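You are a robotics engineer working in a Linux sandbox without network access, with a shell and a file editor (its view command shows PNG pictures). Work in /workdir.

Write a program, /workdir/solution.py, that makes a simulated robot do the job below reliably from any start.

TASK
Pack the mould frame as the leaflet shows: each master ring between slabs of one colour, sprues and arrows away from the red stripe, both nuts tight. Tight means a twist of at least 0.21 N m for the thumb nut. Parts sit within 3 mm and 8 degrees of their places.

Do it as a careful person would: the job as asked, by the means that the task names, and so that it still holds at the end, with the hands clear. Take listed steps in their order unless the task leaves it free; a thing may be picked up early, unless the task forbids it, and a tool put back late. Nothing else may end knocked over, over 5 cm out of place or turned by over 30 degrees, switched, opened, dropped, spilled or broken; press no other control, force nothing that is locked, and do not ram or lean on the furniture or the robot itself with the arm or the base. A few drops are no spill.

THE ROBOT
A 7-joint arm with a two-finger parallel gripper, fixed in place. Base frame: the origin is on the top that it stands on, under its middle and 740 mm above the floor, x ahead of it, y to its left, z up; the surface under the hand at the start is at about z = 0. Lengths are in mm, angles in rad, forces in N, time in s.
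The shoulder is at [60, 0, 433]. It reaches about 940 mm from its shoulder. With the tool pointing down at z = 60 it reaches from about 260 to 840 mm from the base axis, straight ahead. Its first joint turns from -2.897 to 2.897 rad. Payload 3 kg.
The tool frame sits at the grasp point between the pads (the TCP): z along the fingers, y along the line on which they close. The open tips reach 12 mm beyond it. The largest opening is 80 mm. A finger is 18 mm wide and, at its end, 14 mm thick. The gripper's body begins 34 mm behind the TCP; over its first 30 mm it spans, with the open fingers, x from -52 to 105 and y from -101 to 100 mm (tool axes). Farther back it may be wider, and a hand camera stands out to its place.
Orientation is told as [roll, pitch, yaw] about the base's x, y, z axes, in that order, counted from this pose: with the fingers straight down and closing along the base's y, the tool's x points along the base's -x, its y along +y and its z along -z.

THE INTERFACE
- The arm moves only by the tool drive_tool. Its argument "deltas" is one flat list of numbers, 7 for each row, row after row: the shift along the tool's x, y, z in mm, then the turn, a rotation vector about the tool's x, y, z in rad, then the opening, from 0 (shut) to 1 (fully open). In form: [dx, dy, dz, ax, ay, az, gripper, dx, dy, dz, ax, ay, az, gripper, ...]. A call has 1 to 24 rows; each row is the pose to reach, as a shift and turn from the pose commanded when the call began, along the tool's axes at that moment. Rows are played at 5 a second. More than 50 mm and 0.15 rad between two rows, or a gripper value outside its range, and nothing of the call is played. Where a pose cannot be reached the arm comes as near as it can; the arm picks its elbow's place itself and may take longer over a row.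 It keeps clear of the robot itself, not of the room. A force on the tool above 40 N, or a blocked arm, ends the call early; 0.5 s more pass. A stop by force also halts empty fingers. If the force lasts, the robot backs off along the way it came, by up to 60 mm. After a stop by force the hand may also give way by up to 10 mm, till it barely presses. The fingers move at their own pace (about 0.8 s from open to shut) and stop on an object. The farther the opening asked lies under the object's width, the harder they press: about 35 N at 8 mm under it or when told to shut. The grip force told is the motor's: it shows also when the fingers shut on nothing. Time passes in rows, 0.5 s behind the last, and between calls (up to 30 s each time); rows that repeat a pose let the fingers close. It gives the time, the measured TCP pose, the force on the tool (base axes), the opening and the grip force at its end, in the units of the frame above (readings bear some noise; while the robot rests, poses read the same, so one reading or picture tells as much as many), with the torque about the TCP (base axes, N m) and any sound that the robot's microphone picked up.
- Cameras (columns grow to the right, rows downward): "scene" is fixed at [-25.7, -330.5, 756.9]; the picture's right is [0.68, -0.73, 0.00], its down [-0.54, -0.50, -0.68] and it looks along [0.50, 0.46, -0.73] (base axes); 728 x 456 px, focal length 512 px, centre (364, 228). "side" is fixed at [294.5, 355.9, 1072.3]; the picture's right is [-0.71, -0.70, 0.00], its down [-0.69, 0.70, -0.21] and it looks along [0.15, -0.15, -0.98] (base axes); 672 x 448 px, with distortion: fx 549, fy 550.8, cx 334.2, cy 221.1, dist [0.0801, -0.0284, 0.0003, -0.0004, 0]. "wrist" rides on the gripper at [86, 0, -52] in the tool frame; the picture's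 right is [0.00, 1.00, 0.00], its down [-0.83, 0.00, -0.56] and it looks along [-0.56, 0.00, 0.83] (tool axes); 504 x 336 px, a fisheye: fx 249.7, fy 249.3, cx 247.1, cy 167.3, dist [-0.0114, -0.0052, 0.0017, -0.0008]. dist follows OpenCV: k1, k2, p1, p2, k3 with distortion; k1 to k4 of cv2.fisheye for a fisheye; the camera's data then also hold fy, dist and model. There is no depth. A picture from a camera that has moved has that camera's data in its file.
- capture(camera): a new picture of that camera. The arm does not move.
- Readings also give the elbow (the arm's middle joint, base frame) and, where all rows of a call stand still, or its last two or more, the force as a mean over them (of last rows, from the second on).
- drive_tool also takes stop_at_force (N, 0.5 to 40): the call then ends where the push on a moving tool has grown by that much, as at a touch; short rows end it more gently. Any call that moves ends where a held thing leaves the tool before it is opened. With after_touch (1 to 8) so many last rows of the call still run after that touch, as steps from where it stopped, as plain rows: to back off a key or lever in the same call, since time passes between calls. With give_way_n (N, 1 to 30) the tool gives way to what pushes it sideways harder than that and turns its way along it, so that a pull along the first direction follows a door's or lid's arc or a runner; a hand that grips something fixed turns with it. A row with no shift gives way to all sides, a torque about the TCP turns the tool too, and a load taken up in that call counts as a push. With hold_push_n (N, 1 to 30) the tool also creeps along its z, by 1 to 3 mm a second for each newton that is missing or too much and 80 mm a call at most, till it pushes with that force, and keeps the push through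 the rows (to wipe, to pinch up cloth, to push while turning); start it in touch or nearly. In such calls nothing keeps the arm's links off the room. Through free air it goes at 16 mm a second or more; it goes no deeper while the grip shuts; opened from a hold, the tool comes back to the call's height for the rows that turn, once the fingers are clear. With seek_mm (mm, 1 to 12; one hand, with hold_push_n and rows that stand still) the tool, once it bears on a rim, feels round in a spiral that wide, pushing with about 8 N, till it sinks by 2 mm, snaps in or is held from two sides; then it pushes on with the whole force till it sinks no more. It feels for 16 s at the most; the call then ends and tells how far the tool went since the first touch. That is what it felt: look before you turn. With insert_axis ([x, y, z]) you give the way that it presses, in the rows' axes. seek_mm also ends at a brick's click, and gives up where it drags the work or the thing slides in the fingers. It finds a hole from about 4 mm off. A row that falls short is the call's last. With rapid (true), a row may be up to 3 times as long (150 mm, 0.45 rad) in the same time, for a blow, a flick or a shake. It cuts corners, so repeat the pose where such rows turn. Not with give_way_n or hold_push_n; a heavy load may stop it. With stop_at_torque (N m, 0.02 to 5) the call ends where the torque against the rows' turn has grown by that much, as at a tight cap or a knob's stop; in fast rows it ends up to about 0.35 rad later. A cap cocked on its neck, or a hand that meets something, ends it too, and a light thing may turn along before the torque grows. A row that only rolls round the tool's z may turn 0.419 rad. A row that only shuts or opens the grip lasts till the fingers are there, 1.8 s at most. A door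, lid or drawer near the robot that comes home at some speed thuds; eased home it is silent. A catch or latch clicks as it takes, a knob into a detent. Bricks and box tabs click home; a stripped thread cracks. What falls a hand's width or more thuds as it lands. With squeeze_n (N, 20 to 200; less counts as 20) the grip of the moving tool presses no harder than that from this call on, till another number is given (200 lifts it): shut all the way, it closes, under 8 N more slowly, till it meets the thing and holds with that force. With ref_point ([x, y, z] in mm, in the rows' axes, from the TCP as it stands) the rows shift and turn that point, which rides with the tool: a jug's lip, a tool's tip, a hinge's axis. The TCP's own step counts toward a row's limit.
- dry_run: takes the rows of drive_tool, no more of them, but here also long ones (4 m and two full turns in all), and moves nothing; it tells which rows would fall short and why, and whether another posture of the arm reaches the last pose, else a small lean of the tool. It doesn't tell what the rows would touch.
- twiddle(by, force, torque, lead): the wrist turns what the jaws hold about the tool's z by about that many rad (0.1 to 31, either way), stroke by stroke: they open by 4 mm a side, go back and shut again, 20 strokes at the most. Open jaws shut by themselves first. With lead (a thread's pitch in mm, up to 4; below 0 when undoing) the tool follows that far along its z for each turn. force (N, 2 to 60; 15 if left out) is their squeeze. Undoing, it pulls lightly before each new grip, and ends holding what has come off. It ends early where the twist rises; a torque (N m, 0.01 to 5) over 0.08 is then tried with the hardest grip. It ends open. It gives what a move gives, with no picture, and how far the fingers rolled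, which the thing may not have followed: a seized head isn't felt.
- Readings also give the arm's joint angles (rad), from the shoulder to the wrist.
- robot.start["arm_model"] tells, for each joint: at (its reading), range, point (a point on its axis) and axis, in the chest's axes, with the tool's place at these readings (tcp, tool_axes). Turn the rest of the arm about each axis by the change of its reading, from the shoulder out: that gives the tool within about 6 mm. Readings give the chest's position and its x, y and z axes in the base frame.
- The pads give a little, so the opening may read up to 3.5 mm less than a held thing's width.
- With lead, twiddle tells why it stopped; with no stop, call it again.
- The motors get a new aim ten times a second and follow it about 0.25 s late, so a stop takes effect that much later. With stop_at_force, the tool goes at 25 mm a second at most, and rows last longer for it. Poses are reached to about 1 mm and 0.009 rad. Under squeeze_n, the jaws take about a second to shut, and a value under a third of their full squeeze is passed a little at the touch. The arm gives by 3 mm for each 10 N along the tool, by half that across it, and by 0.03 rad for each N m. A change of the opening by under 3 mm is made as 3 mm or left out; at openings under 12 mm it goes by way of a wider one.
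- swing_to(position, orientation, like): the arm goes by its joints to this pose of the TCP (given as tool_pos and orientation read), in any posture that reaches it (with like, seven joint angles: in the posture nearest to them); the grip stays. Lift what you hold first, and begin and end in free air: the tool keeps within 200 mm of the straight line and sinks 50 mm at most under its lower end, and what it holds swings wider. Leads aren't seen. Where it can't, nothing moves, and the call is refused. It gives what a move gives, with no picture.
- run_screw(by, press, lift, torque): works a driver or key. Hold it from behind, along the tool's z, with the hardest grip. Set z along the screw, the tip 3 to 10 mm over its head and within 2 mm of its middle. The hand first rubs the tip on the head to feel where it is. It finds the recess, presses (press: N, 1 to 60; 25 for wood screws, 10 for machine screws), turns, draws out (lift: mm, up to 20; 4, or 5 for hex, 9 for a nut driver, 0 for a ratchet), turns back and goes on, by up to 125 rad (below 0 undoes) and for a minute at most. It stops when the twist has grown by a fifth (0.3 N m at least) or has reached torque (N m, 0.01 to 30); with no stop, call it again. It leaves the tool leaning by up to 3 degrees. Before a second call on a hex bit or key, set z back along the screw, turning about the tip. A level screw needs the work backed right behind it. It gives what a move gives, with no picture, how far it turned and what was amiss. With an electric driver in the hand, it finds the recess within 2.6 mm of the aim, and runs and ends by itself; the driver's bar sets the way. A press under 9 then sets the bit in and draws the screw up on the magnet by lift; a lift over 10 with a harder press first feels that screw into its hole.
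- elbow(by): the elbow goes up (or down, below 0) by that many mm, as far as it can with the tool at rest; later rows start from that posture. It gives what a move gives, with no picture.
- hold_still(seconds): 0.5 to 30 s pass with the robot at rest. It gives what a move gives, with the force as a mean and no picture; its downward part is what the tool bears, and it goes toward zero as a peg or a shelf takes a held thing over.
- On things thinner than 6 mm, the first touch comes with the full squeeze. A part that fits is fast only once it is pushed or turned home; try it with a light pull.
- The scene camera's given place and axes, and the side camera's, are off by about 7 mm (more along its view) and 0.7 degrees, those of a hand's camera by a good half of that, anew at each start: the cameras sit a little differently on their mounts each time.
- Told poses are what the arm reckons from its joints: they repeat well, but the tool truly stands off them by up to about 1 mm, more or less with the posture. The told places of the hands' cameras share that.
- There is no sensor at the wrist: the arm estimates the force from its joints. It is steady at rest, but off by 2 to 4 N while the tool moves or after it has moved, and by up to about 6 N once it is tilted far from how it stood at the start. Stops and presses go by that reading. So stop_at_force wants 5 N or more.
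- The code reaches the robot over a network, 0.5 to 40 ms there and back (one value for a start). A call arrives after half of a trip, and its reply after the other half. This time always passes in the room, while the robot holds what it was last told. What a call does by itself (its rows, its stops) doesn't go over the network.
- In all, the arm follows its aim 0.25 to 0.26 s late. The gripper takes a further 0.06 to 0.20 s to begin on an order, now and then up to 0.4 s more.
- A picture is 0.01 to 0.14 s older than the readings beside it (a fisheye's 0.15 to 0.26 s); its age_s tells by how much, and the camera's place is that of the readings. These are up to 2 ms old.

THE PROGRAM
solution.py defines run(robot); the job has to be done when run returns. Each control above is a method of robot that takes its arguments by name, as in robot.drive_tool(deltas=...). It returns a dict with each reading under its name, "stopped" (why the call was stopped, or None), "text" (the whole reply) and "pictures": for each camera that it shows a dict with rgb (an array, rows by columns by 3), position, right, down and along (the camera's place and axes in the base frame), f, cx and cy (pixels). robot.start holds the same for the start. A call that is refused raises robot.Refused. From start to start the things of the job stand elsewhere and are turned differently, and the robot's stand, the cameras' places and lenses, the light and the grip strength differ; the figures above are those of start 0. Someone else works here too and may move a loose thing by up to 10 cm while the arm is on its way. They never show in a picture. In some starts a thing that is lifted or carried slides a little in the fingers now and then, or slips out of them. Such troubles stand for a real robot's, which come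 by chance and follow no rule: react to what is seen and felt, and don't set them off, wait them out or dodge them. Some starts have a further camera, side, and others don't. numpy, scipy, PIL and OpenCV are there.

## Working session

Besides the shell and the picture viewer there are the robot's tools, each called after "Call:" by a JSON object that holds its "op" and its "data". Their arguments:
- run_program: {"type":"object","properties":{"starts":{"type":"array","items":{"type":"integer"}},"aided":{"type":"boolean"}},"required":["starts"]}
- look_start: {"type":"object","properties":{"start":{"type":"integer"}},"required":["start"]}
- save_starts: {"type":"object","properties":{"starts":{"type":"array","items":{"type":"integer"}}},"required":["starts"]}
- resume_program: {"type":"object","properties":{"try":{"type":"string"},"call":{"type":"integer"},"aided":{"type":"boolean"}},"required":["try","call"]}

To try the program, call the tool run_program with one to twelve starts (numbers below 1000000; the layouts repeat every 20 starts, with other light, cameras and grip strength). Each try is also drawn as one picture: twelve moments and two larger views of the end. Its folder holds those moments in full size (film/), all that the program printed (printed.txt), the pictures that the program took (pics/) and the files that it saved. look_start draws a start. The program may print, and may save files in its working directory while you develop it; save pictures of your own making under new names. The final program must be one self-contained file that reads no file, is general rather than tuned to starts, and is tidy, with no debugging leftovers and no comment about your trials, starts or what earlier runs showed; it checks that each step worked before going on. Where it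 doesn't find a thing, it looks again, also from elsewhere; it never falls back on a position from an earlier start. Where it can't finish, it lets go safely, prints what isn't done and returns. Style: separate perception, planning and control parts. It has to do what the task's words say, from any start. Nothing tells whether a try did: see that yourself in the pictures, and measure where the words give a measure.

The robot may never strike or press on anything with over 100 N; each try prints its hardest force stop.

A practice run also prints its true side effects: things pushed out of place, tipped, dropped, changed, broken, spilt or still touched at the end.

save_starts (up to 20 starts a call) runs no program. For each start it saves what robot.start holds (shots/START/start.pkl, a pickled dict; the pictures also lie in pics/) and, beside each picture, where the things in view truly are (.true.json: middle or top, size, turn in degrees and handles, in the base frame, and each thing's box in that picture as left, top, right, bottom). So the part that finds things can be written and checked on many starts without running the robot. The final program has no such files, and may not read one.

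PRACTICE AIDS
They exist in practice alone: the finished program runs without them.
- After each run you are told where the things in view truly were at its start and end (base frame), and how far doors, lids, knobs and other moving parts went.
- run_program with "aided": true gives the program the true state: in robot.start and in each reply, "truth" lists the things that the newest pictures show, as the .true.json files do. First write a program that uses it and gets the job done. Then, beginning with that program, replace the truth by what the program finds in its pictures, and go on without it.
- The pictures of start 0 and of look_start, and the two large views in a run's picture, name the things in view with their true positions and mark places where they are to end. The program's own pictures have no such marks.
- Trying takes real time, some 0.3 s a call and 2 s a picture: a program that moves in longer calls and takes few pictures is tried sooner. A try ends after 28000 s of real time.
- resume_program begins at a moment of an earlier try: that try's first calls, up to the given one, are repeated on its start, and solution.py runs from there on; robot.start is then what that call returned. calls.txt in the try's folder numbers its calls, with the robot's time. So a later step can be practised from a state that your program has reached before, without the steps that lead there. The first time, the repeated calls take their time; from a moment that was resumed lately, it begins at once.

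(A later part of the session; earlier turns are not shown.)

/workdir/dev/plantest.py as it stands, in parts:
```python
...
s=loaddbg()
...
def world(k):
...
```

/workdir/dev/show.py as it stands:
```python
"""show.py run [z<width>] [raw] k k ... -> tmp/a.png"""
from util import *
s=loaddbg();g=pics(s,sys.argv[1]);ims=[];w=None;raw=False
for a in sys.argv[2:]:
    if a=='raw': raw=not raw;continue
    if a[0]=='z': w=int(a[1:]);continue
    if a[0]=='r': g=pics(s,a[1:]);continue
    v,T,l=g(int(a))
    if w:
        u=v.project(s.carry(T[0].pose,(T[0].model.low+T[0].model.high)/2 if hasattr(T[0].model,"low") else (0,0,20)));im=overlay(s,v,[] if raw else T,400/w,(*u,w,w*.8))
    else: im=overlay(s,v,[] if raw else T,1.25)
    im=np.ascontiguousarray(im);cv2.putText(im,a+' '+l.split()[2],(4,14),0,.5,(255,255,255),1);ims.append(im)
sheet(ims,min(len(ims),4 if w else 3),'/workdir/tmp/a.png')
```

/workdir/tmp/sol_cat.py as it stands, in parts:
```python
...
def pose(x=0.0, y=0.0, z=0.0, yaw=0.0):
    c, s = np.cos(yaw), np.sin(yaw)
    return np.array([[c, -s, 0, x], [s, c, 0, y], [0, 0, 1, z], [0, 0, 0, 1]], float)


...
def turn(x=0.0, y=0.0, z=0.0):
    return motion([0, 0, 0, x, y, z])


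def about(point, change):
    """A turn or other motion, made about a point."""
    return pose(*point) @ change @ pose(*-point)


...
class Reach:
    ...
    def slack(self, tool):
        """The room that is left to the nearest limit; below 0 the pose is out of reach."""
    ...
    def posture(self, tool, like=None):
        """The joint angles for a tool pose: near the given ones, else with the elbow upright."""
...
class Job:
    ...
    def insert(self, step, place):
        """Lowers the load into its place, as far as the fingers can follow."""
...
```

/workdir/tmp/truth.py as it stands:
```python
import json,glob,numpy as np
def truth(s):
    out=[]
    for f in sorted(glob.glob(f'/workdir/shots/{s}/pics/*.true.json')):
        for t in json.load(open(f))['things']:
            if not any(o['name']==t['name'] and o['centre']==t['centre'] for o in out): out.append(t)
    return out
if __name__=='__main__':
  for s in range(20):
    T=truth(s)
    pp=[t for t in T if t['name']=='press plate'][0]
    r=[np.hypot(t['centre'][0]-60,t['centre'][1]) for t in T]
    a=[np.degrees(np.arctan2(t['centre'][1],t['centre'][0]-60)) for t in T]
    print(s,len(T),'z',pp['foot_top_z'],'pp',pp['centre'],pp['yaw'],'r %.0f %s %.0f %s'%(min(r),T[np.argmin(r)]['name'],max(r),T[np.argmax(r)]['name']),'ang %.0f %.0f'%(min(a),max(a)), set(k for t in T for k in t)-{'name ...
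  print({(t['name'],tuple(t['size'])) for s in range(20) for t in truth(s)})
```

Call:
{"op": "run_program", "data": {"starts": [1,3,12,14], "aided": true}}

```text
start 1: the program ran to its end; ended at 1110 s after 827 calls; force stops 0; side effects: none; picture: runs/027_start1/film.png
truly, at the start (base frame, mm): guide pin middle [739.0, 236.0, 23.0], turned 47.0 degrees; guide pin middle [699.0, 192.0, 23.0], turned 47.0 degrees; window frame middle [270.0, 17.0, 6.0], turned -137.0 degrees; window frame middle [342.0, -67.0, 6.0], turned -135.0 degrees; pink rubber bed middle [444.0, 356.0, 6.0], turned -151.0 degrees; pink rubber cover middle [696.0, 314.0, 6.0], turned -122.0 degrees; master ring middle [535.0, 316.0, 5.0], turned 132.0 degrees; orange rubber bed middle [551.0, 394.0, 6.0], turned -139.0 degrees; orange rubber cover middle [832.0, 290.0, 6.0], turned -172.0 degrees; master ring middle [393.0, 257.0, 5.0], turned 117.0 degrees; blue rubber bed middle [758.0, 364.0, 6.0], turned -106.0 degrees; blue rubber cover middle [631.0, 254.0, 6.0], turned -133.0 degrees; master ring middle [359.0, 164.0, 5.0], turned 110.0 degrees; press plate middle [577.0, 57.0, 14.0], turned -139.0 degrees; thumb nut middle [458.0, -74.0, 8.0], turned 54.0 degrees; thumb nut middle [435.0, -169.0, 8.0], turned 47.0 degrees
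truly, at the end (base frame, mm): guide pin middle [450.0, 64.0, 24.0], turned -10.0 degrees; guide pin middle [545.0, 241.0, 24.0], turned 60.0 degrees; window frame middle [498.0, 153.0, 32.0], turned -135.0 degrees; window frame middle [498.0, 153.0, 20.0], turned -135.0 degrees; pink rubber bed middle [539.0, 194.0, 20.0], turned -135.0 degrees; pink rubber cover middle [539.0, 194.0, 32.0], turned -135.0 degrees; master ring middle [461.0, 109.0, 26.0], turned -136.0 degrees; orange rubber bed middle [498.0, 153.0, 20.0], turned -135.0 degrees; orange rubber cover middle [498.0, 153.0, 32.0], turned -135.0 degrees; master ring middle [542.0, 191.0, 26.0], turned -135.0 degrees; blue rubber bed middle [457.0, 112.0, 20.0], turned -135.0 degrees; blue rubber cover middle [457.0, 112.0, 32.0], turned -135.0 degrees; master ring middle [501.0, 150.0, 26.0], turned -135.0 degrees; press plate middle [498.0, 153.0, 52.0], turned -135.0 degrees; thumb nut middle [565.0, 221.0, 52.0], turned -77.0 degrees; thumb nut middle [430.0, 85.0, 52.0], turned -6.0 degrees
guide pin: stopped in row 18: the held thing left the tool; the commanded pose is now the measured one
orange bed: the orange bed is gone from its place
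thumb nut: stopped in row 18: the held thing left the tool; the commanded pose is now the measured one

start 3: the program ran to its end; ended at 735 s after 486 calls; force stops 0; side effects: none; picture: runs/027_start3/film.png
truly, at the start (base frame, mm): guide pin middle [744.0, -361.0, 23.0], turned 26.0 degrees; guide pin middle [690.0, -388.0, 23.0], turned 26.0 degrees; window frame middle [212.0, -175.0, 6.0], turned 180.0 degrees; window frame middle [167.0, -295.0, 6.0], turned -177.0 degrees; pink rubber bed middle [634.0, -155.0, 6.0], turned 165.0 degrees; pink rubber cover middle [709.0, -242.0, 6.0], turned -180.0 degrees; master ring middle [451.0, -79.0, 5.0], turned 72.0 degrees; orange rubber bed middle [582.0, -27.0, 6.0], turned 172.0 degrees; orange rubber cover middle [815.0, -280.0, 6.0], turned 165.0 degrees; master ring middle [486.0, -145.0, 5.0], turned 54.0 degrees; blue rubber bed middle [754.0, -72.0, 6.0], turned -159.0 degrees; blue rubber cover middle [642.0, -243.0, 6.0], turned -170.0 degrees; master ring middle [402.0, -138.0, 5.0], turned 94.0 degrees; press plate middle [460.0, -370.0, 14.0], turned 175.0 degrees; thumb nut middle [307.0, -384.0, 8.0], turned 2.0 degrees; thumb nut middle [192.0, -408.0, 8.0], turned -16.0 degrees
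truly, at the end (base frame, mm): window frame middle [212.0, -175.0, 6.0], turned 180.0 degrees; window frame middle [460.0, -244.0, 20.0], turned -180.0 degrees; pink rubber bed middle [518.0, -244.0, 20.0], turned 180.0 degrees; pink rubber cover middle [709.0, -242.0, 6.0], turned -180.0 degrees; master ring middle [518.0, -248.0, 26.0], turned 180.0 degrees; orange rubber bed middle [460.0, -244.0, 20.0], turned 180.0 degrees; orange rubber cover middle [815.0, -280.0, 6.0], turned 165.0 degrees; master ring middle [461.0, -248.0, 26.0], turned -180.0 degrees; blue rubber bed middle [403.0, -243.0, 20.0], turned 180.0 degrees; blue rubber cover middle [642.0, -243.0, 6.0], turned -170.0 degrees; master ring middle [402.0, -248.0, 26.0], turned 180.0 degrees; press plate middle [460.0, -370.0, 14.0], turned 175.0 degrees; thumb nut middle [307.0, -384.0, 8.0], turned 2.0 degrees; thumb nut middle [192.0, -408.0, 8.0], turned -16.0 degrees; signet ring pattern middle [13.0, -161.0, 26.0], turned -173.0 degrees; plain band pattern middle [13.0, -207.0, 25.0], turned -173.0 degrees
window frame: a pose is out of reach
window frame: a pose is out of reach
window frame: a pose is out of reach
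window frame: a pose is out of reach
window frame: a pose is out of reach
window frame: a pose is out of reach
window frame: a pose is out of reach
window frame: a pose is out of reach
window frame: a pose is out of reach
window frame: a pose is out of reach

start 12: the program ran to its end; ended at 1101 s after 830 calls; force stops 0; side effects: none; picture: runs/027_start12/film.png
truly, at the start (base frame, mm): guide pin middle [763.0, 193.0, 23.0], turned 78.0 degrees; guide pin middle [751.0, 134.0, 23.0], turned 78.0 degrees; window frame middle [277.0, 6.0, 6.0], turned -109.0 degrees; window frame middle [375.0, -121.0, 6.0], turned -136.0 degrees; pink rubber bed middle [488.0, 338.0, 6.0], turned -101.0 degrees; pink rubber cover middle [746.0, 284.0, 6.0], turned -138.0 degrees; master ring middle [543.0, 252.0, 5.0], turned 141.0 degrees; orange rubber bed middle [556.0, 397.0, 6.0], turned -132.0 degrees; orange rubber cover middle [810.0, 364.0, 6.0], turned -139.0 degrees; master ring middle [424.0, 221.0, 5.0], turned 155.0 degrees; blue rubber bed middle [648.0, 481.0, 6.0], turned -147.0 degrees; blue rubber cover middle [655.0, 250.0, 6.0], turned -154.0 degrees; master ring middle [405.0, 121.0, 5.0], turned 134.0 degrees; press plate middle [625.0, 21.0, 14.0], turned -136.0 degrees; thumb nut middle [497.0, -121.0, 8.0], turned 54.0 degrees; thumb nut middle [432.0, -185.0, 8.0], turned 43.0 degrees
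truly, at the end (base frame, mm): guide pin middle [486.0, 29.0, 24.0], turned 50.0 degrees; window frame middle [533.0, 118.0, 32.0], turned -135.0 degrees; window frame middle [534.0, 118.0, 20.0], turned -135.0 degrees; pink rubber bed middle [575.0, 159.0, 20.0], turned -135.0 degrees; pink rubber cover middle [574.0, 160.0, 32.0], turned -135.0 degrees; master ring middle [537.0, 115.0, 26.0], turned -136.0 degrees; orange rubber bed middle [533.0, 118.0, 20.0], turned -135.0 degrees; orange rubber cover middle [534.0, 118.0, 32.0], turned -135.0 degrees; master ring middle [578.0, 156.0, 26.0], turned -135.0 degrees; blue rubber bed middle [492.0, 77.0, 20.0], turned -136.0 degrees; blue rubber cover middle [492.0, 77.0, 32.0], turned -135.0 degrees; press plate middle [533.0, 118.0, 52.0], turned -135.0 degrees; thumb nut middle [601.0, 185.0, 52.0], turned -72.0 degrees; thumb nut middle [465.0, 50.0, 52.0], turned -99.0 degrees; frame base plate middle [533.0, 117.0, 29.0], turned -135.0 degrees; mould frame leaflet middle [741.0, -90.0, 133.0], turned -135.0 degrees
guide pin: the guide pin does not go in

start 14: the program ran to its end; ended at 1265 s after 924 calls; force stops 0; side effects: none; picture: runs/027_start14/film.png
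truly, at the start (base frame, mm): guide pin middle [818.0, 211.0, 23.0], turned 58.0 degrees; guide pin middle [787.0, 159.0, 23.0], turned 58.0 degrees; window frame middle [257.0, -16.0, 6.0], turned -139.0 degrees; window frame middle [363.0, -124.0, 6.0], turned -129.0 degrees; pink rubber bed middle [590.0, 317.0, 6.0], turned -126.0 degrees; pink rubber cover middle [742.0, 255.0, 6.0], turned -141.0 degrees; master ring middle [482.0, 270.0, 5.0], turned 129.0 degrees; orange rubber bed middle [548.0, 393.0, 6.0], turned -134.0 degrees; orange rubber cover middle [836.0, 311.0, 6.0], turned -178.0 degrees; master ring middle [456.0, 192.0, 5.0], turned 125.0 degrees; blue rubber bed middle [675.0, 461.0, 6.0], turned -167.0 degrees; blue rubber cover middle [648.0, 243.0, 6.0], turned -136.0 degrees; master ring middle [367.0, 120.0, 5.0], turned 148.0 degrees; press plate middle [622.0, 28.0, 14.0], turned -131.0 degrees; thumb nut middle [515.0, -131.0, 8.0], turned 35.0 degrees; thumb nut middle [488.0, -198.0, 8.0], turned 32.0 degrees
truly, at the end (base frame, mm): guide pin middle [486.0, 29.0, 24.0], turned -26.0 degrees; guide pin middle [580.0, 206.0, 24.0], turned 70.0 degrees; window frame middle [533.0, 118.0, 32.0], turned -135.0 degrees; window frame middle [532.0, 117.0, 20.0], turned -135.0 degrees; pink rubber bed middle [574.0, 158.0, 20.0], turned -135.0 degrees; pink rubber cover middle [574.0, 159.0, 32.0], turned -135.0 degrees; master ring middle [495.0, 73.0, 26.0], turned -135.0 degrees; orange rubber bed middle [533.0, 118.0, 20.0], turned -135.0 degrees; orange rubber cover middle [533.0, 118.0, 32.0], turned -135.0 degrees; master ring middle [536.0, 114.0, 26.0], turned -136.0 degrees; blue rubber bed middle [492.0, 77.0, 20.0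], turned -135.0 degrees; blue rubber cover middle [492.0, 77.0, 32.0], turned -135.0 degrees; master ring middle [577.0, 155.0, 26.0], turned -135.0 degrees; press plate middle [533.0, 118.0, 52.0], turned -135.0 degrees; thumb nut middle [465.0, 49.0, 52.0], turned -53.0 degrees; thumb nut middle [601.0, 185.0, 52.0], turned -144.0 degrees
thumb nut: stopped in row 9: the held thing left the tool; the commanded pose is now the measured one
thumb nut: the hand cannot get at the thumb nut
thumb nut: the hand cannot get at the thumb nut
thumb nut: the hand cannot get at the thumb nut
thumb nut: the hand cannot get at the thumb nut
thumb nut: the hand cannot get at the thumb nut
thumb nut: the hand cannot get at the thumb nut
```

```bash
cd /workdir && grep -E "fetch|!!|FAIL|grasp|step 9" runs/027_start3/log.txt | sed -n '/step 9/,$p' | head -8 | cut -c1-420; echo; for k in 1 12 14; do echo == $k; grep -E "FAIL|!!|Error|DONE|stray |fetch|caught|SLID" runs/027_start$k/log.txt | awk '!s[$1 $3]++' | cut -c1-210; done
```

```text
308 437s == step 9 window frame real 443
311 440s grasp 14.66 [0.0 0.0 14.0|yaw -90.0 tilt 180.0]
315 448s !! drive_tool out of reach, approached as far as the arm can: row 6 (row 6: joint 6 at its end (1 is at the shoulder); short by 5.0 mm and 0.0 rad)
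315 448s FAIL a pose is out of reach
330 473s grasp 12.60 [0.0 0.0 14.0|yaw -90.0 tilt 180.0]
334 480s !! drive_tool out of reach, approached as far as the arm can: row 6 (row 6: joint 6 at its end (1 is at the shoulder); short by 5.0 mm and 0.0 rad)
334 480s FAIL a pose is out of reach
349 505s grasp 13.40 [0.0 0.0 14.0|yaw -90.0 tilt 180.0]

== 1
43 80s !! drive_tool stopped in row 18: the held thing left the tool; the commanded pose is now the measured one
43 80s FAIL stopped in row 18: the held thing left the tool; the commanded pose is now the measured one
69 114s caught 4.00 2.27 [-0.85 0.14 -2.27|1 -6 2] (-1.20 -3.60 5.00) (-0.01 -0.03 0.32)
104 157s caught 24.00 1.34 [-0.02 -0.22 -1.34|7 -7 1] (-0.40 0.20 0.00) (-0.32 0.17 0.33)
162 226s FAIL the orange bed is gone from its place
174 238s stray orange bed [585.1 351.0 0.0|yaw -140.1 tilt 0.0] 0.85 5.35 #29
209 285s fetch [0.0 0.0 15.9|yaw 180.0 tilt 165.0] [759.0 364.4 0.0|yaw -106.1 tilt 0.0] [633.0 382.4 0.0|yaw -106.1 tilt 0.0] tools [759.0 364.4 15.9|yaw 73.9 tilt 165.0] [633.0 382.4 15.9|yaw 73.9 tilt 165.0]
338 465s fetch [29.0 0.0 14.0|yaw -90.0 tilt 180.0] [271.9 18.4 0.0|yaw 43.1 tilt 0.0] [343.9 -71.6 0.0|yaw 43.1 tilt 0.0] tools [293.1 38.2 14.0|yaw -46.9 tilt 180.0] [365.1 -51.8 14.0|yaw -46.9 tilt 180.0]
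387 530s caught 8.00 2.51 [0.06 0.44 -2.50|-0 1 -3] (-2.10 0.90 5.20) (0.46 -0.30 0.53)
410 560s inhand [-0.57 0.05 0.40|-1 -5 -10] 0.22 [0.12 0.06 -2.57|-1 -5 -0] 0.86 SLID
435 587s fetch [17.0 0.0 16.4|yaw -0.0 tilt 160.0] [832.6 290.6 0.0|yaw -172.0 tilt 0.0] [724.6 308.6 0.0|yaw -172.0 tilt 0.0] tools [815.7 288.2 16.4|yaw -172.0 tilt 160.0] [707.7 306.2 16.4|yaw -172.0 tilt 16
575 770s caught 4.00 2.41 [-0.44 -0.37 -2.41|-3 -1 5] (-1.50 -1.00 5.30) (-0.09 0.07 0.13)
577 774s caught 2.00 1.11 [0.28 0.33 -1.11|-5 1 5] (4.00 -0.40 0.40) (-0.06 0.06 0.23)
698 935s !! drive_tool stopped in row 18: the held thing left the tool; the commanded pose is now the measured one
698 935s FAIL stopped in row 18: the held thing left the tool; the commanded pose is now the measured one
711 949s stray thumb nut [434.1 -72.5 0.0|yaw -22.9 tilt 0.0] 0.71 5.30 #103
827 1110s DONE
== 12
45 81s inhand [0.35 0.09 -0.06|-0 -0 0] 0.46 [0.25 -0.06 -2.93|-0 -1 0] 0.67 SLID
50 86s caught 4.00 2.06 [-0.53 0.41 -2.05|-4 2 1] (-1.90 0.00 4.90) (-0.06 -0.14 0.14)
51 89s caught 4.00 2.16 [-0.92 0.54 -2.15|-4 0 3] (-1.40 -0.50 4.00) (-0.13 -0.23 0.15)
52 92s caught 4.00 2.16 [-0.94 0.34 -2.15|-4 -1 3] (0.80 -0.10 3.00) (-0.17 -0.02 -0.10)
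61 103s caught 4.00 1.99 [-0.41 0.02 -1.99|-4 2 1] (-0.40 0.10 5.10) (0.00 0.23 0.08)
62 106s caught 4.00 2.19 [-0.77 0.55 -2.19|-4 2 1] (-0.90 0.20 5.10) (0.02 0.17 0.04)
63 109s caught 4.00 2.19 [-1.16 0.58 -2.19|-4 -1 3] (0.50 0.10 3.50) (-0.11 0.00 -0.10)
73 121s caught 4.00 2.30 [-0.17 0.05 -2.30|-2 3 1] (-2.50 0.50 5.80) (-0.28 -0.07 0.09)
74 124s caught 4.00 2.30 [-1.13 0.63 -2.29|-4 -1 1] (-0.50 1.00 4.50) (-0.08 -0.02 -0.11)
75 127s caught 4.00 2.30 [-0.74 0.50 -2.29|-4 -1 1] (-0.20 1.90 4.00) (-0.19 -0.16 0.12)
77 131s FAIL the guide pin does not go in
100 157s stray guide pin [750.8 133.7 4.0|yaw 113.5 tilt 0.0] 0.68 2.68 #13
217 303s caught 0.00 1.81 [-0.01 -0.27 -1.81|-1 -3 -0] (-2.60 -1.30 4.50) (-0.01 -0.04 0.23)
366 493s fetch [0.0 0.0 15.9|yaw -90.0 tilt 165.0] [276.7 6.8 0.0|yaw 70.9 tilt 0.0] [348.7 60.8 0.0|yaw 70.9 tilt 0.0] tools [276.7 6.8 15.9|yaw -19.1 tilt 165.0] [348.7 60.8 15.9|yaw -19.1 tilt 165.0]
411 553s caught 8.00 1.96 [-0.10 0.62 -1.96|-10 -2 -2] (-0.60 -0.60 0.00) (0.17 -0.22 0.11)
440 591s caught 2.00 1.15 [-0.29 0.62 -1.15|3 0 0] (-2.10 0.00 1.70) (0.04 -0.15 0.11)
442 595s caught 0.00 2.35 [-0.28 -0.23 -2.36|5 -2 2] (-4.50 -2.40 4.30) (0.06 -0.26 -0.01)
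460 616s fetch [9.0 0.0 16.7|yaw -0.0 tilt 155.0] [809.0 364.0 0.0|yaw -139.3 tilt 0.0] [719.0 328.0 0.0|yaw -139.3 tilt 0.0] tools [802.2 358.1 16.7|yaw -139.3 tilt 155.0] [712.2 322.1 16.7|yaw -139.3 tilt 155
572 760s caught 0.00 1.45 [-0.04 -0.43 -1.45|9 0 3] (-1.50 -0.10 -0.10) (-0.26 0.02 0.16)
596 796s caught 4.00 2.06 [0.44 0.02 -2.05|-1 -5 -0] (-2.70 -0.90 3.60) (-0.10 0.05 0.20)
727 966s caught 4.00 2.02 [-0.32 0.01 -2.02|3 2 2] (-2.60 -0.20 6.50) (0.09 -0.13 0.09)
728 969s caught 4.00 2.02 [0.29 0.37 -2.02|3 4 2] (-0.50 0.30 5.40) (0.09 -0.20 0.04)
830 1101s DONE
== 14
115 172s caught 24.00 1.46 [0.34 0.06 -1.46|-12 2 -1] (-0.30 -0.10 -0.50) (0.30 -0.32 0.20)
309 434s fetch [0.0 0.0 16.7|yaw -90.0 tilt 155.0] [257.1 -15.7 0.0|yaw 40.7 tilt 0.0] [347.1 -51.7 0.0|yaw 40.7 tilt 0.0] tools [257.1 -15.7 16.7|yaw -49.3 tilt 155.0] [347.1 -51.7 16.7|yaw -49.3 tilt 155.0]
358 499s caught 8.00 1.47 [-0.01 -0.08 -1.47|9 4 0] (0.30 -0.20 0.40) (-0.25 0.41 -0.07)
406 558s fetch [9.0 0.0 16.9|yaw -0.0 tilt 150.0] [836.1 309.9 0.0|yaw -178.0 tilt 0.0] [728.1 309.9 0.0|yaw -178.0 tilt 0.0] tools [827.1 309.6 16.9|yaw -178.0 tilt 150.0] [719.1 309.6 16.9|yaw -178.0 tilt 150
473 651s inhand [-0.04 0.01 -0.08|0 -0 -6] 0.10 [0.28 0.02 -2.26|-0 1 -1] 0.91 SLID
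477 656s caught 2.00 2.18 [-0.41 0.42 -2.18|4 -7 -2] (-1.80 -2.00 5.40) (0.03 0.12 0.07)
523 711s caught 0.00 2.13 [-0.27 -0.28 -2.13|-6 5 -1] (-6.50 -6.00 4.50) (0.62 -0.32 0.18)
524 714s caught 0.00 2.33 [-0.34 -0.49 -2.33|-6 5 1] (-2.90 -5.40 -1.50) (0.12 0.17 -0.03)
525 717s caught 0.00 1.93 [-0.49 -0.49 -1.93|-6 5 1] (-2.10 -5.00 -0.60) (0.11 0.15 -0.08)
543 741s !! drive_tool stopped in row 9: the held thing left the tool; the commanded pose is now the measured one
543 741s FAIL stopped in row 9: the held thing left the tool; the commanded pose is now the measured one
556 758s stray thumb nut [514.9 -139.9 16.0|yaw 70.3 tilt 179.9] 0.67 5.26 #86
676 932s stray thumb nut [515.3 -139.6 16.0|yaw -122.4 tilt 179.9] 0.67 5.35 #98
676 932s FAIL the hand cannot get at the thumb nut
691 951s stray thumb nut [515.3 -139.9 16.0|yaw 74.5 tilt 179.9] 0.66 5.30 #106
691 951s FAIL the hand cannot get at the thumb nut
706 969s stray thumb nut [515.2 -139.7 16.0|yaw 78.5 tilt 179.9] 0.69 5.35 #114
706 969s FAIL the hand cannot get at the thumb nut
721 987s stray thumb nut [515.3 -139.8 16.0|yaw 38.9 tilt 179.9] 0.63 5.35 #122
721 987s FAIL the hand cannot get at the thumb nut
736 1007s stray thumb nut [515.2 -139.7 16.0|yaw 65.4 tilt 179.9] 0.65 5.33 #130
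736 1007s FAIL the hand cannot get at the thumb nut
751 1026s stray thumb nut [515.2 -139.8 16.0|yaw 98.8 tilt 179.9] 0.66 5.34 #138
751 1026s FAIL the hand cannot get at the thumb nut
756 1032s fetch [-2.5 0.0 -0.7|yaw -0.0 tilt 45.1] [515.0 -139.8 16.0|yaw 96.9 tilt 179.9] [461.9 -111.5 18.1|yaw 96.9 tilt 103.9] tools [514.7 -137.3 16.7|yaw 96.9 tilt 135.0] [461.9 -111.6 20.7|yaw 96.9 tilt 
784 1070s stray thumb nut [460.5 -116.8 14.7|yaw 96.7 tilt 90.0] 0.71 4.44 #148
787 1076s fetch [-2.8 0.0 13.8|yaw -0.0 tilt 135.0] [460.3 -116.7 14.7|yaw 97.2 tilt 90.0] [459.5 -110.7 1.9|yaw 97.2 tilt 14.0] tools [458.5 -103.0 17.5|yaw 97.2 tilt 135.0] [459.4 -110.1 16.0|yaw 97.2 tilt 14
816 1118s stray thumb nut [460.30 -111.92 0.00|0 0 -202] 0.79 5.25 #157
924 1265s DONE
```

```bash
cd /workdir && for k in 1 12 14; do echo == $k; grep -E "torque" runs/027_start$k/log.txt | cut -c1-400; done
```

```text
== 1
679 909s torque True 0.23 (-0.06 -0.08 -0.02 -0.01 0.07 0.05 0.11 -0.06 -0.20 -0.19 -0.25 -0.17 -0.11 -0.09 0.00 -0.12 -0.09 -0.04 0.14 0.06 0.01 -0.03 0.17 0.15 0.06 0.05 0.16 0.16 0.06 0.07 -0.19 0.12 0.33 0.33 0.14 0.12 -0.15 -0.23 0.23 0.25 0.18 0.29)
820 1102s torque True 0.18 (0.02 -0.02 -0.06 -0.01 0.04 -0.08 -0.02 0.04 -0.03 -0.05 -0.14 -0.05 0.03 0.01 -0.04 0.02 -0.16 0.10 0.11 0.17 0.29 0.06 0.02 0.07 0.04 -0.02 0.25 0.26 0.41 0.11 0.29)
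== 12
695 920s torque True 0.10 (0.07 0.01 0.01 -0.01 -0.12 0.13 0.05 0.04 0.16 0.12 0.07 -0.03 -0.09 -0.04 0.08 -0.05 0.07 0.03 0.08 0.15 0.27 0.06 0.26 0.23 0.08 0.19 0.16 0.10 -0.15 0.07 0.30 0.04 0.04 0.06 -0.05 -0.05 0.10 0.21)
823 1093s torque True 0.11 (-0.15 -0.02 -0.04 -0.04 0.00 0.00 0.10 -0.16 -0.09 0.05 0.07 -0.01 0.03 -0.03 0.00 0.21 0.09 0.17 0.21 0.20 0.21 0.00 0.13 0.07 -0.16 0.02 0.16 0.15 0.01 0.01 0.09 0.27 0.13 0.41)
== 14
656 910s torque True -0.07 (0.03 0.09 0.10 0.10 0.06 -0.01 -0.04 0.02 0.17 0.10 0.11 0.16 0.13 0.24 0.25 0.21 0.19 0.34 0.25 0.61)
917 1258s torque True -0.01 (-0.03 0.14 0.17 0.14 0.04 -0.09 -0.06 -0.27 -0.13 -0.02 0.02 0.02 0.17 0.10 0.17 0.09 0.08 -0.17 -0.02 0.22 0.31 0.35 0.17 0.48 0.47)
```

```bash
cd /workdir; cat tmp/x_nut.py; sed -n '/def grip_nut\|def spin_down/,$p' tmp/src_v3/40_control.py; ls runs
```

```text
def _screw(self, step):
    arm, stroke = self.arm, np.radians(300)
    stud = (self.mould.pose @ step.seat)[:3, 3]
    def nut():
        d = self.robot.capture(camera='wrist'); T = d['truth']; T = T['things'] if isinstance(T, dict) and 'things' in T else T
        return [(t['yaw'], t['foot_top_z'][0]) for t in T if 'nut' in t['name'] and np.hypot(*(np.array(t['centre'][:2]) - stud[:2])) < 10]
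    yaw = self.reach.bearing(stud) + self.reach.roll_middle + stroke / 2
    spun = yaw - yaw_of(self.mould.pose @ step.seat @ inverse(self.load.pose))
    self.insert(step, step.seat @ pose(yaw=spun))
    arm.play([pose(*arm.aim[:2, 3], arm.aim[2, 3] - 1.8, yaw_of(arm.aim)) @ DOWN] * 2)
    self.load = None
    log('X start', np.degrees(yaw_of(arm.pose)), nut())
    arm.spin_down(6, stroke)
    log('X spun', nut())
    for rep in range(3):
        arm.roll(-stroke / 2); arm.grip(0.0); last = None; same = 0; done = 0
        while done < 290:
            st = 20 if same < 1 and rep < 2 else 3
            arm.play([arm.aim @ turn(z=np.radians(st))] * 2); done += st
            n = nut() if (st == 20 or done % 30 < 3) else None
            if st == 20: same += n == last; last = n
            log('X', rep, done, step_of(inverse(arm.aim) @ arm.pose)[5] * 1e3, arm.torque[2], arm.width, n)
        arm.grip(38.0); arm.play([raised(arm.aim, -1 * (rep == 0))]); arm.roll(-stroke / 2)
    arm.roll(-stroke / 2)
    for k in range(40):
        arm.play([arm.aim @ turn(z=np.radians(3))] * 2); log('X free', k * 3 + 3, step_of(inverse(arm.aim) @ arm.pose)[5] * 1e3, arm.torque[2], arm.width, None)
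    arm.grip(0.0); arm.roll(np.radians(170)); log('X fast', nut()); arm.grip(38.0)
Job.screw_on = _screw
    def spin_down(self, stroke, heights):
        """Runs a held nut down in long strokes, going to the next height after each. Ends open, half rolled back."""
        for height in heights:
            if self.opening:
                self.roll(-stroke / 2)
                self.opening = 0.0
                self.play([self.aim])
            self.roll(stroke)
            log('stroke', self.lag(), self.force, self.torque, self.width, self.angles)  # DBG
            self.opening = 38.0
            self.play([self.aim])
            self.play([at_height(self.aim, height)])
            self.roll(-stroke / 2)

    def twist(self):
        """Turns a nut on by a stroke. Gives the torque that it bears at the end, less that of the free hand."""
        def torques(count):
            readings = []
            for _ in range(count):
                self.play([self.aim @ turn(z=np.radians(3))] * 2)
                readings.append(self.torque[2])
            log('twist', np.array(readings), self.width)  # DBG
            return readings

        self.roll(np.radians(-140))
        free = torques(5)
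        self.grip(0.0)
        self.roll(np.radians(125))
        loaded = torques(10)
        self.grip(38.0)
        self.roll(np.radians(-30))
        return np.mean(sorted(loaded)[-3:]) - np.mean(free)


002_start0
003_start0
004_start0
005_start0
006_start0
007_start0
008_start0
009_start0
010_start0
011_start0
012_start0
013_start0
014_start0
015_start0
016_start0
017_start0
018_start0
019_start0
020_start3
020_start4
020_start8
021_start0
021_start1
021_start10
021_start11
021_start2
021_start3
021_start4
021_start5
021_start6
021_start7
021_start8
021_start9
022_start11
023_start12
023_start13
023_start14
023_start15
023_start16
023_start17
023_start18
023_start19
023_start21
023_start25
023_start28
023_start31
024_start0
025_start0
026_start0
026_start2
026_start3
026_start8
027_start1
027_start12
027_start14
027_start3
```

```bash
cd /workdir && cat > tmp/dbg3.py <<'E'
import sys;sys.path.insert(0,'dev')
from plantest import *
j=world(3);r=j.reach;print(j.rng.T,r.stretch,r.crank,r.hand);print(r.points)
for z in (14,60,120,200,300):
  for lean in (-0.35,0,0.35,0.7):
    row=[]
    for rad in (190,215,230,245,270,320,450,650):
        T=s.pose(60+rad,0,z,np.pi/2)@s.DOWN;T=s.about(T[:3,3],s.turn(y=-lean))@T
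        q=r.posture(T);m=np.minimum(q-j.rng[:,0],j.rng[:,1]-q);row.append('%4.0f j%d %5.2f'%(r.slack(T),m.argmin()+1,m.min()))
    print(z,lean,' | '.join(row))
E
python3 tmp/dbg3.py; grep -E "^31[2-5] " runs/027_start3/replies.txt | cut -c1-330
```

```text
[[-2.86 -1.73 -2.86  0.1  -2.86 -0.58 -3.65]
 [ 2.86  1.73  2.86  3.04  2.86  3.12  2.08]] 719.341968401362 88.06586718458976 206.982856867486
[[  60.     0.   433.1]
 [  60.     0.   433.1]
 [  52.6   30.7  747.6]
 [  71.3  -49.3  755.8]
 [ 129.9 -299.8  459.1]
 [ 129.9 -299.8  459.1]
 [ 150.  -385.5  352.1]]
14 -0.35   36 j4  0.16 |   59 j4  0.21 |   70 j4  0.25 |   82 j4  0.28 |   88 j4  0.34 |   90 j4  0.48 |   97 j4  0.88 |   49 j2  0.54
14 0  -35 j6 -0.17 |  -10 j6 -0.07 |    5 j6 -0.02 |   20 j6  0.03 |   45 j6  0.11 |   56 j6  0.26 |   62 j6  0.58 |   73 j2  0.70
14 0.35 -106 j6 -0.82 |  -81 j6 -0.72 |  -66 j6 -0.66 |  -51 j6 -0.61 |  -26 j6 -0.52 |   22 j6 -0.35 |   28 j6  0.01 |   38 j6  0.50
14 0.7 -168 j6 -1.30 | -143 j6 -1.22 | -128 j6 -1.18 | -113 j6 -1.13 |  -88 j6 -1.05 |  -38 j6 -0.89 |   -2 j6 -0.51 |    8 j6 -0.01
60 -0.35   10 j4  0.06 |   30 j4  0.12 |   42 j4  0.16 |   54 j4  0.20 |   76 j4  0.26 |   90 j4  0.40 |   97 j4  0.82 |   61 j2  0.65
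60 0  -35 j6 -0.06 |  -13 j4 -0.01 |   -4 j4  0.02 |    7 j4  0.05 |   24 j4  0.10 |   56 j4  0.22 |   62 j4  0.59 |   73 j2  0.81
60 0.35 -106 j6 -0.80 |  -81 j6 -0.68 |  -66 j6 -0.62 |  -51 j6 -0.56 |  -26 j6 -0.46 |   22 j6 -0.28 |   28 j6  0.08 |   38 j6  0.54
60 0.7 -168 j6 -1.34 | -143 j6 -1.25 | -128 j6 -1.19 | -113 j6 -1.14 |  -88 j6 -1.05 |  -38 j6 -0.87 |   -2 j6 -0.48 |    8 j6  0.02
120 -0.35  -23 j4 -0.04 |   -0 j4  0.03 |   13 j4  0.07 |   27 j4  0.11 |   51 j4  0.19 |   90 j4  0.34 |   97 j4  0.76 |   72 j2  0.78
120 0  -75 j4 -0.20 |  -57 j4 -0.14 |  -45 j4 -0.11 |  -33 j4 -0.07 |  -11 j4 -0.01 |   33 j4  0.13 |   62 j4  0.52 |   73 j2  0.95
120 0.35 -106 j6 -0.69 |  -81 j6 -0.55 |  -66 j6 -0.47 |  -51 j6 -0.40 |  -33 j6 -0.30 |    1 j6 -0.13 |   28 j6  0.20 |   38 j6  0.61
120 0.7 -168 j6 -1.37 | -143 j6 -1.25 | -128 j6 -1.18 | -113 j6 -1.11 |  -88 j6 -1.00 |  -38 j6 -0.80 |   -2 j6 -0.39 |    8 j6  0.08
200 -0.35  -44 j4 -0.10 |  -19 j4 -0.03 |   -4 j4  0.02 |   11 j4  0.06 |   36 j4  0.14 |   86 j4  0.30 |   97 j4  0.73 |   78 j2  0.93
200 0 -117 j4 -0.34 |  -92 j4 -0.26 |  -78 j4 -0.21 |  -63 j4 -0.16 |  -38 j4 -0.09 |   11 j4  0.06 |   62 j4  0.47 |   73 j2  1.12
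200 0.35 -144 j4 -0.46 | -130 j4 -0.39 | -119 j4 -0.35 | -108 j4 -0.31 |  -87 j4 -0.24 |  -42 j4 -0.10 |   28 j4  0.28 |   38 j6  0.74
200 0.7 -168 j6 -1.31 | -143 j6 -1.12 | -128 j6 -1.02 | -113 j6 -0.92 |  -88 j6 -0.78 |  -44 j6 -0.57 |   -2 j6 -0.21 |    8 j6  0.19
300 -0.35  -22 j4 -0.04 |    1 j4  0.03 |   15 j4  0.07 |   29 j4  0.12 |   52 j4  0.19 |   90 j4  0.34 |   97 j4  0.76 |   72 j2  1.06
300 0  -96 j4 -0.27 |  -75 j4 -0.20 |  -62 j4 -0.16 |  -49 j4 -0.12 |  -26 j4 -0.05 |   21 j4  0.09 |   62 j4  0.49 |   73 j4  1.24
300 0.35 -174 j4 -0.59 | -153 j4 -0.52 | -140 j4 -0.43 | -126 j4 -0.38 | -102 j4 -0.29 |  -53 j4 -0.13 |   28 j4  0.26 |   38 j6  0.93
300 0.7 -189 j4 -0.57 | -187 j4 -0.53 | -179 j4 -0.51 | -168 j4 -0.59 | -146 j4 -0.47 |  -99 j4 -0.28 |   -2 j4  0.12 |    8 j6  0.38
312 drive_tool {} rows 6 t 442.9 p [212.1, -174.4, 89.8] o [0.002, 0.002, -1.583] F [-0.6, -1.0, -0.7] M [-0.04, -0.2, -0.06] g 80.0 0.1 q [-1.306, 0.527, 0.578, 3.032, 0.7, -0.436, 0.14] | mean force: [-0.56, -1.09, -0.56]
313 drive_tool {'stop_at_force': 12} rows 14 t 446.2 p [211.9, -174.1, 39.5] o [0.002, 0.002, -1.583] F [0.8, -0.6, -0.5] M [-0.06, -0.06, 0.18] g 80.0 0.0 q [-1.157, 0.756, 0.339, 2.944, 0.429, -0.572, 0.309] | mean force: [0.78, -0.65, -0.53]
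315 drive_tool {'stop_at_force': 10} rows 8 t 448.1 p [211.5, -174.3, 18.6] o [0.0, 0.002, -1.583] F [-0.6, -0.7, 0.2] M [0.05, -0.23, 0.02] g 80.0 0.1 q [-0.892, 0.808, 0.037, 2.916, 0.045, -0.581, 0.679] | out of reach, approached as far as the arm can: row 6 (row 6: joint 6 at its end (1 is at the shoulder); short by 5.0 mm a
```

```bash
cd /workdir && sed -n '/step 0/,/step 1 /p' runs/027_start12/log.txt | grep -vE "caught|survey|strays" | cut -c1-200 | head -40; grep -n "def find_in_hand" -A12 tmp/src_v3/20_perception.py | cut -c1-170
```

```text
33 61s == step 0 guide pin real 81
36 67s confirm guide pin [-0.72 -5.04 0.00|0 0 0] 0.55 0.79 #6
36 67s grasp 2.40 [0.0 0.0 30.0|yaw -105.0 tilt 180.0]
39 72s confirm guide pin [-0.21 -0.19 0.00|0 0 0] 0.42 0.82 #7
42 75s shut 7.00 [0.50 0.29 -0.63|2 2 1] 0.36 #8
45 81s inhand [0.35 0.09 -0.06|-0 -0 0] 0.46 [0.25 -0.06 -2.93|-0 -1 0] 0.67 SLID
45 81s align [0.52 0.57 2.87|-4 2 1] mould [-0.08 -0.06 -0.05|1 -2 -1] 0.89 #9
53 96s sunk 6.16 (0.40 -0.20 3.60)
56 98s inhand [-0.11 0.06 0.02|-0 -0 0] 0.58 [-0.10 0.06 -2.19|1 0 0] 0.65 
56 98s align [0.21 -0.17 0.03|-4 2 1] mould [0.01 0.12 -0.07|1 -3 -1] 0.87 #10
64 112s sunk 6.19 (1.20 1.30 3.80)
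67 115s inhand [0.10 0.04 0.03|0 -0 0] 0.63 [0.06 -0.03 -2.27|-0 0 -0] 0.70 
67 115s align [0.47 0.33 0.21|-4 2 1] mould [0.05 0.13 -0.15|1 -2 -1] 0.88 #11
76 130s sunk 6.30 (0.90 2.00 3.10)
77 131s FAIL the guide pin does not go in
78 131s recover 7.00 [579.8 205.8 48.6|yaw -4.8 tilt 179.8] #12
81 137s inhand [0.12 0.05 0.01|-0 -1 0] 0.68 [0.11 -0.01 -0.01|-0 -1 0] 0.71 
100 157s stray guide pin [750.8 133.7 4.0|yaw 113.5 tilt 0.0] 0.68 2.68 #13
100 157s stray guide pin [750.8 133.7 4.0|yaw 113.5 tilt 0.0] 0.68 2.68 #14
100 157s stray guide pin [750.8 133.7 4.0|yaw 113.5 tilt 0.0] 0.68 2.68 #15
103 165s confirm guide pin [-0.00 0.13 -0.00|0 0 0] 0.44 0.84 #19
103 165s grasp 2.42 [0.0 0.0 30.0|yaw -135.0 tilt 180.0]
106 170s confirm guide pin [-0.14 -0.05 -0.00|0 0 0] 0.66 0.70 #20
109 173s shut 7.00 [-0.30 0.25 0.37|-0 1 4] 0.49 #21
112 179s inhand [-0.06 -0.10 -0.03|-1 0 0] 0.66 [-0.03 -0.07 -0.03|-1 0 0] 0.64 
112 179s align [-0.05 -0.09 0.23|-1 1 4] mould [-0.11 0.08 -0.12|-1 -3 -1] 0.89 #22
120 187s sunk 0.32 (-1.00 0.80 0.30)
126 193s placed [-0.14 0.40 -0.01|-0 -1 0] 0.90 0.83 #23
126 193s == step 1 guide pin real 205
352:def find_in_hand(view, part, others):
353-    """Finds a held part that may have slid down between the fingers."""
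354-    firm = (0.5, 0.5, 0.3, 0.003, 0.006, 0.02)
355-    unmoved = refine(view, part, firm, others, pivot=view.tool)
356-    slid = [refine(view, Thing(part.model, raised(part.pose, -depth)), (0.3, 0.5, 2, *firm[3:]), others, pivot=view.tool)
357-            for depth in np.arange(1, min(part.model.high[2], 20), 2.0)]
358-    best = max(slid, key=lambda thing: thing.support)
359-    log('inhand', inverse(part.pose) @ unmoved.pose, unmoved.support, inverse(part.pose) @ best.pose, best.support, 'SLID' * int(best.support > unmoved.support + 0.1)
360-    return best if best.support > max(unmoved.support + 0.1, 0.4) else unmoved
361-
362-
363-def find_stray(views, model, near, known):
364-    return []
```

```bash
cd /workdir && python3 dev/show.py 27_12 z110 8 9 10 22 raw 8 9 10 22
```

```text
(no output)
```

View /workdir/tmp/a.png

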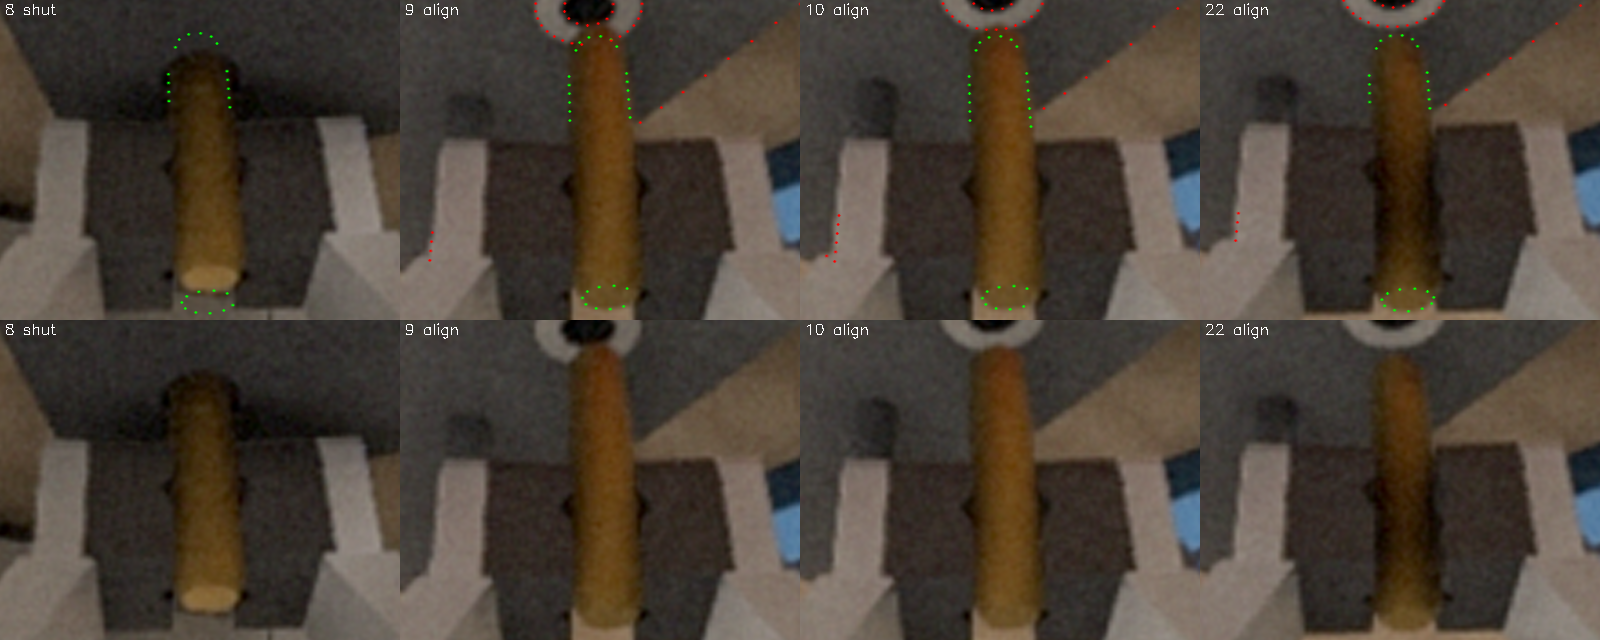

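```bash
cd /workdir && python3 dev/show.py 27_12 z130 6 7 19 20 raw 6 7 19 20; grep -h "confirm guide pin" runs/02[137]_*/log.txt | awk '{print $6,$7,$11,$12}' | tr -d '[' | awk '{printf "%.1f/%s ", sqrt($1*$1+$2*$2),$3}'
```

```text
0.7/0.52 0.5/0.60 0.8/0.44 0.4/0.47 0.7/0.82 0.3/0.77 0.4/0.75 0.4/0.78 1.3/0.69 0.4/0.62 1.3/0.53 0.7/0.74 1.1/0.57 0.0/0.60 1.2/0.50 0.4/0.59 1.9/0.65 0.5/0.74 2.3/0.60 0.3/0.72 1.3/0.60 0.2/0.61 1.4/0.67 0.3/0.65 1.5/0.56 0.4/0.69 1.7/0.56 0.4/0.67 0.9/0.62 0.4/0.76 0.8/0.46 0.2/0.69 1.9/0.57 0.4/0.72 1.7/0.55 0.5/0.67 1.4/0.56 0.4/0.68 1.1/0.48 0.3/0.52 0.9/0.62 0.5/0.62 1.4/0.63 0.1/0.86 1.4/0.44 0.8/0.76 2.1/0.63 0.4/0.70 0.5/0.39 1.0/0.58 0.8/0.54 0.5/0.60 0.8/0.53 0.3/0.54 1.0/0.49 0.4/0.58 1.2/0.47 0.5/0.68 0.6/0.65 0.1/0.77 1.2/0.63 0.7/0.47 0.9/0.49 0.7/0.55 1.3/0.44 0.4/0.51 0.6/0.50 0.6/0.67 1.1/0.60 0.5/0.67 1.0/0.69 0.2/0.71 2.0/0.64 0.5/0.60 1.8/0.62 0.6/0.61 0.9/0.76 0.2/0.63 0.7/0.66 0.3/0.63 0.7/0.64 0.4/0.59 0.9/0.50 0.3/0.74 0.9/0.61 0.5/0.51 0.9/0.55 0.4/0.66 0.5/0.55 0.5/0.69 1.0/0.55 0.7/0.72 0.8/0.69 0.7/0.55 0.7/0.65 0.3/0.63 1.8/0.47 1.3/0.71 0.7/0.52 0.6/0.67 5.1/0.55 0.3/0.42 0.1/0.44 0.1/0.66 0.5/0.50 0.1/0.65 0.3/0.50 0.4/0.53 1.2/0.82 0.5/0.80 0.9/0.47 2.1/0.49 1.3/0.52 0.7/0.67 
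```

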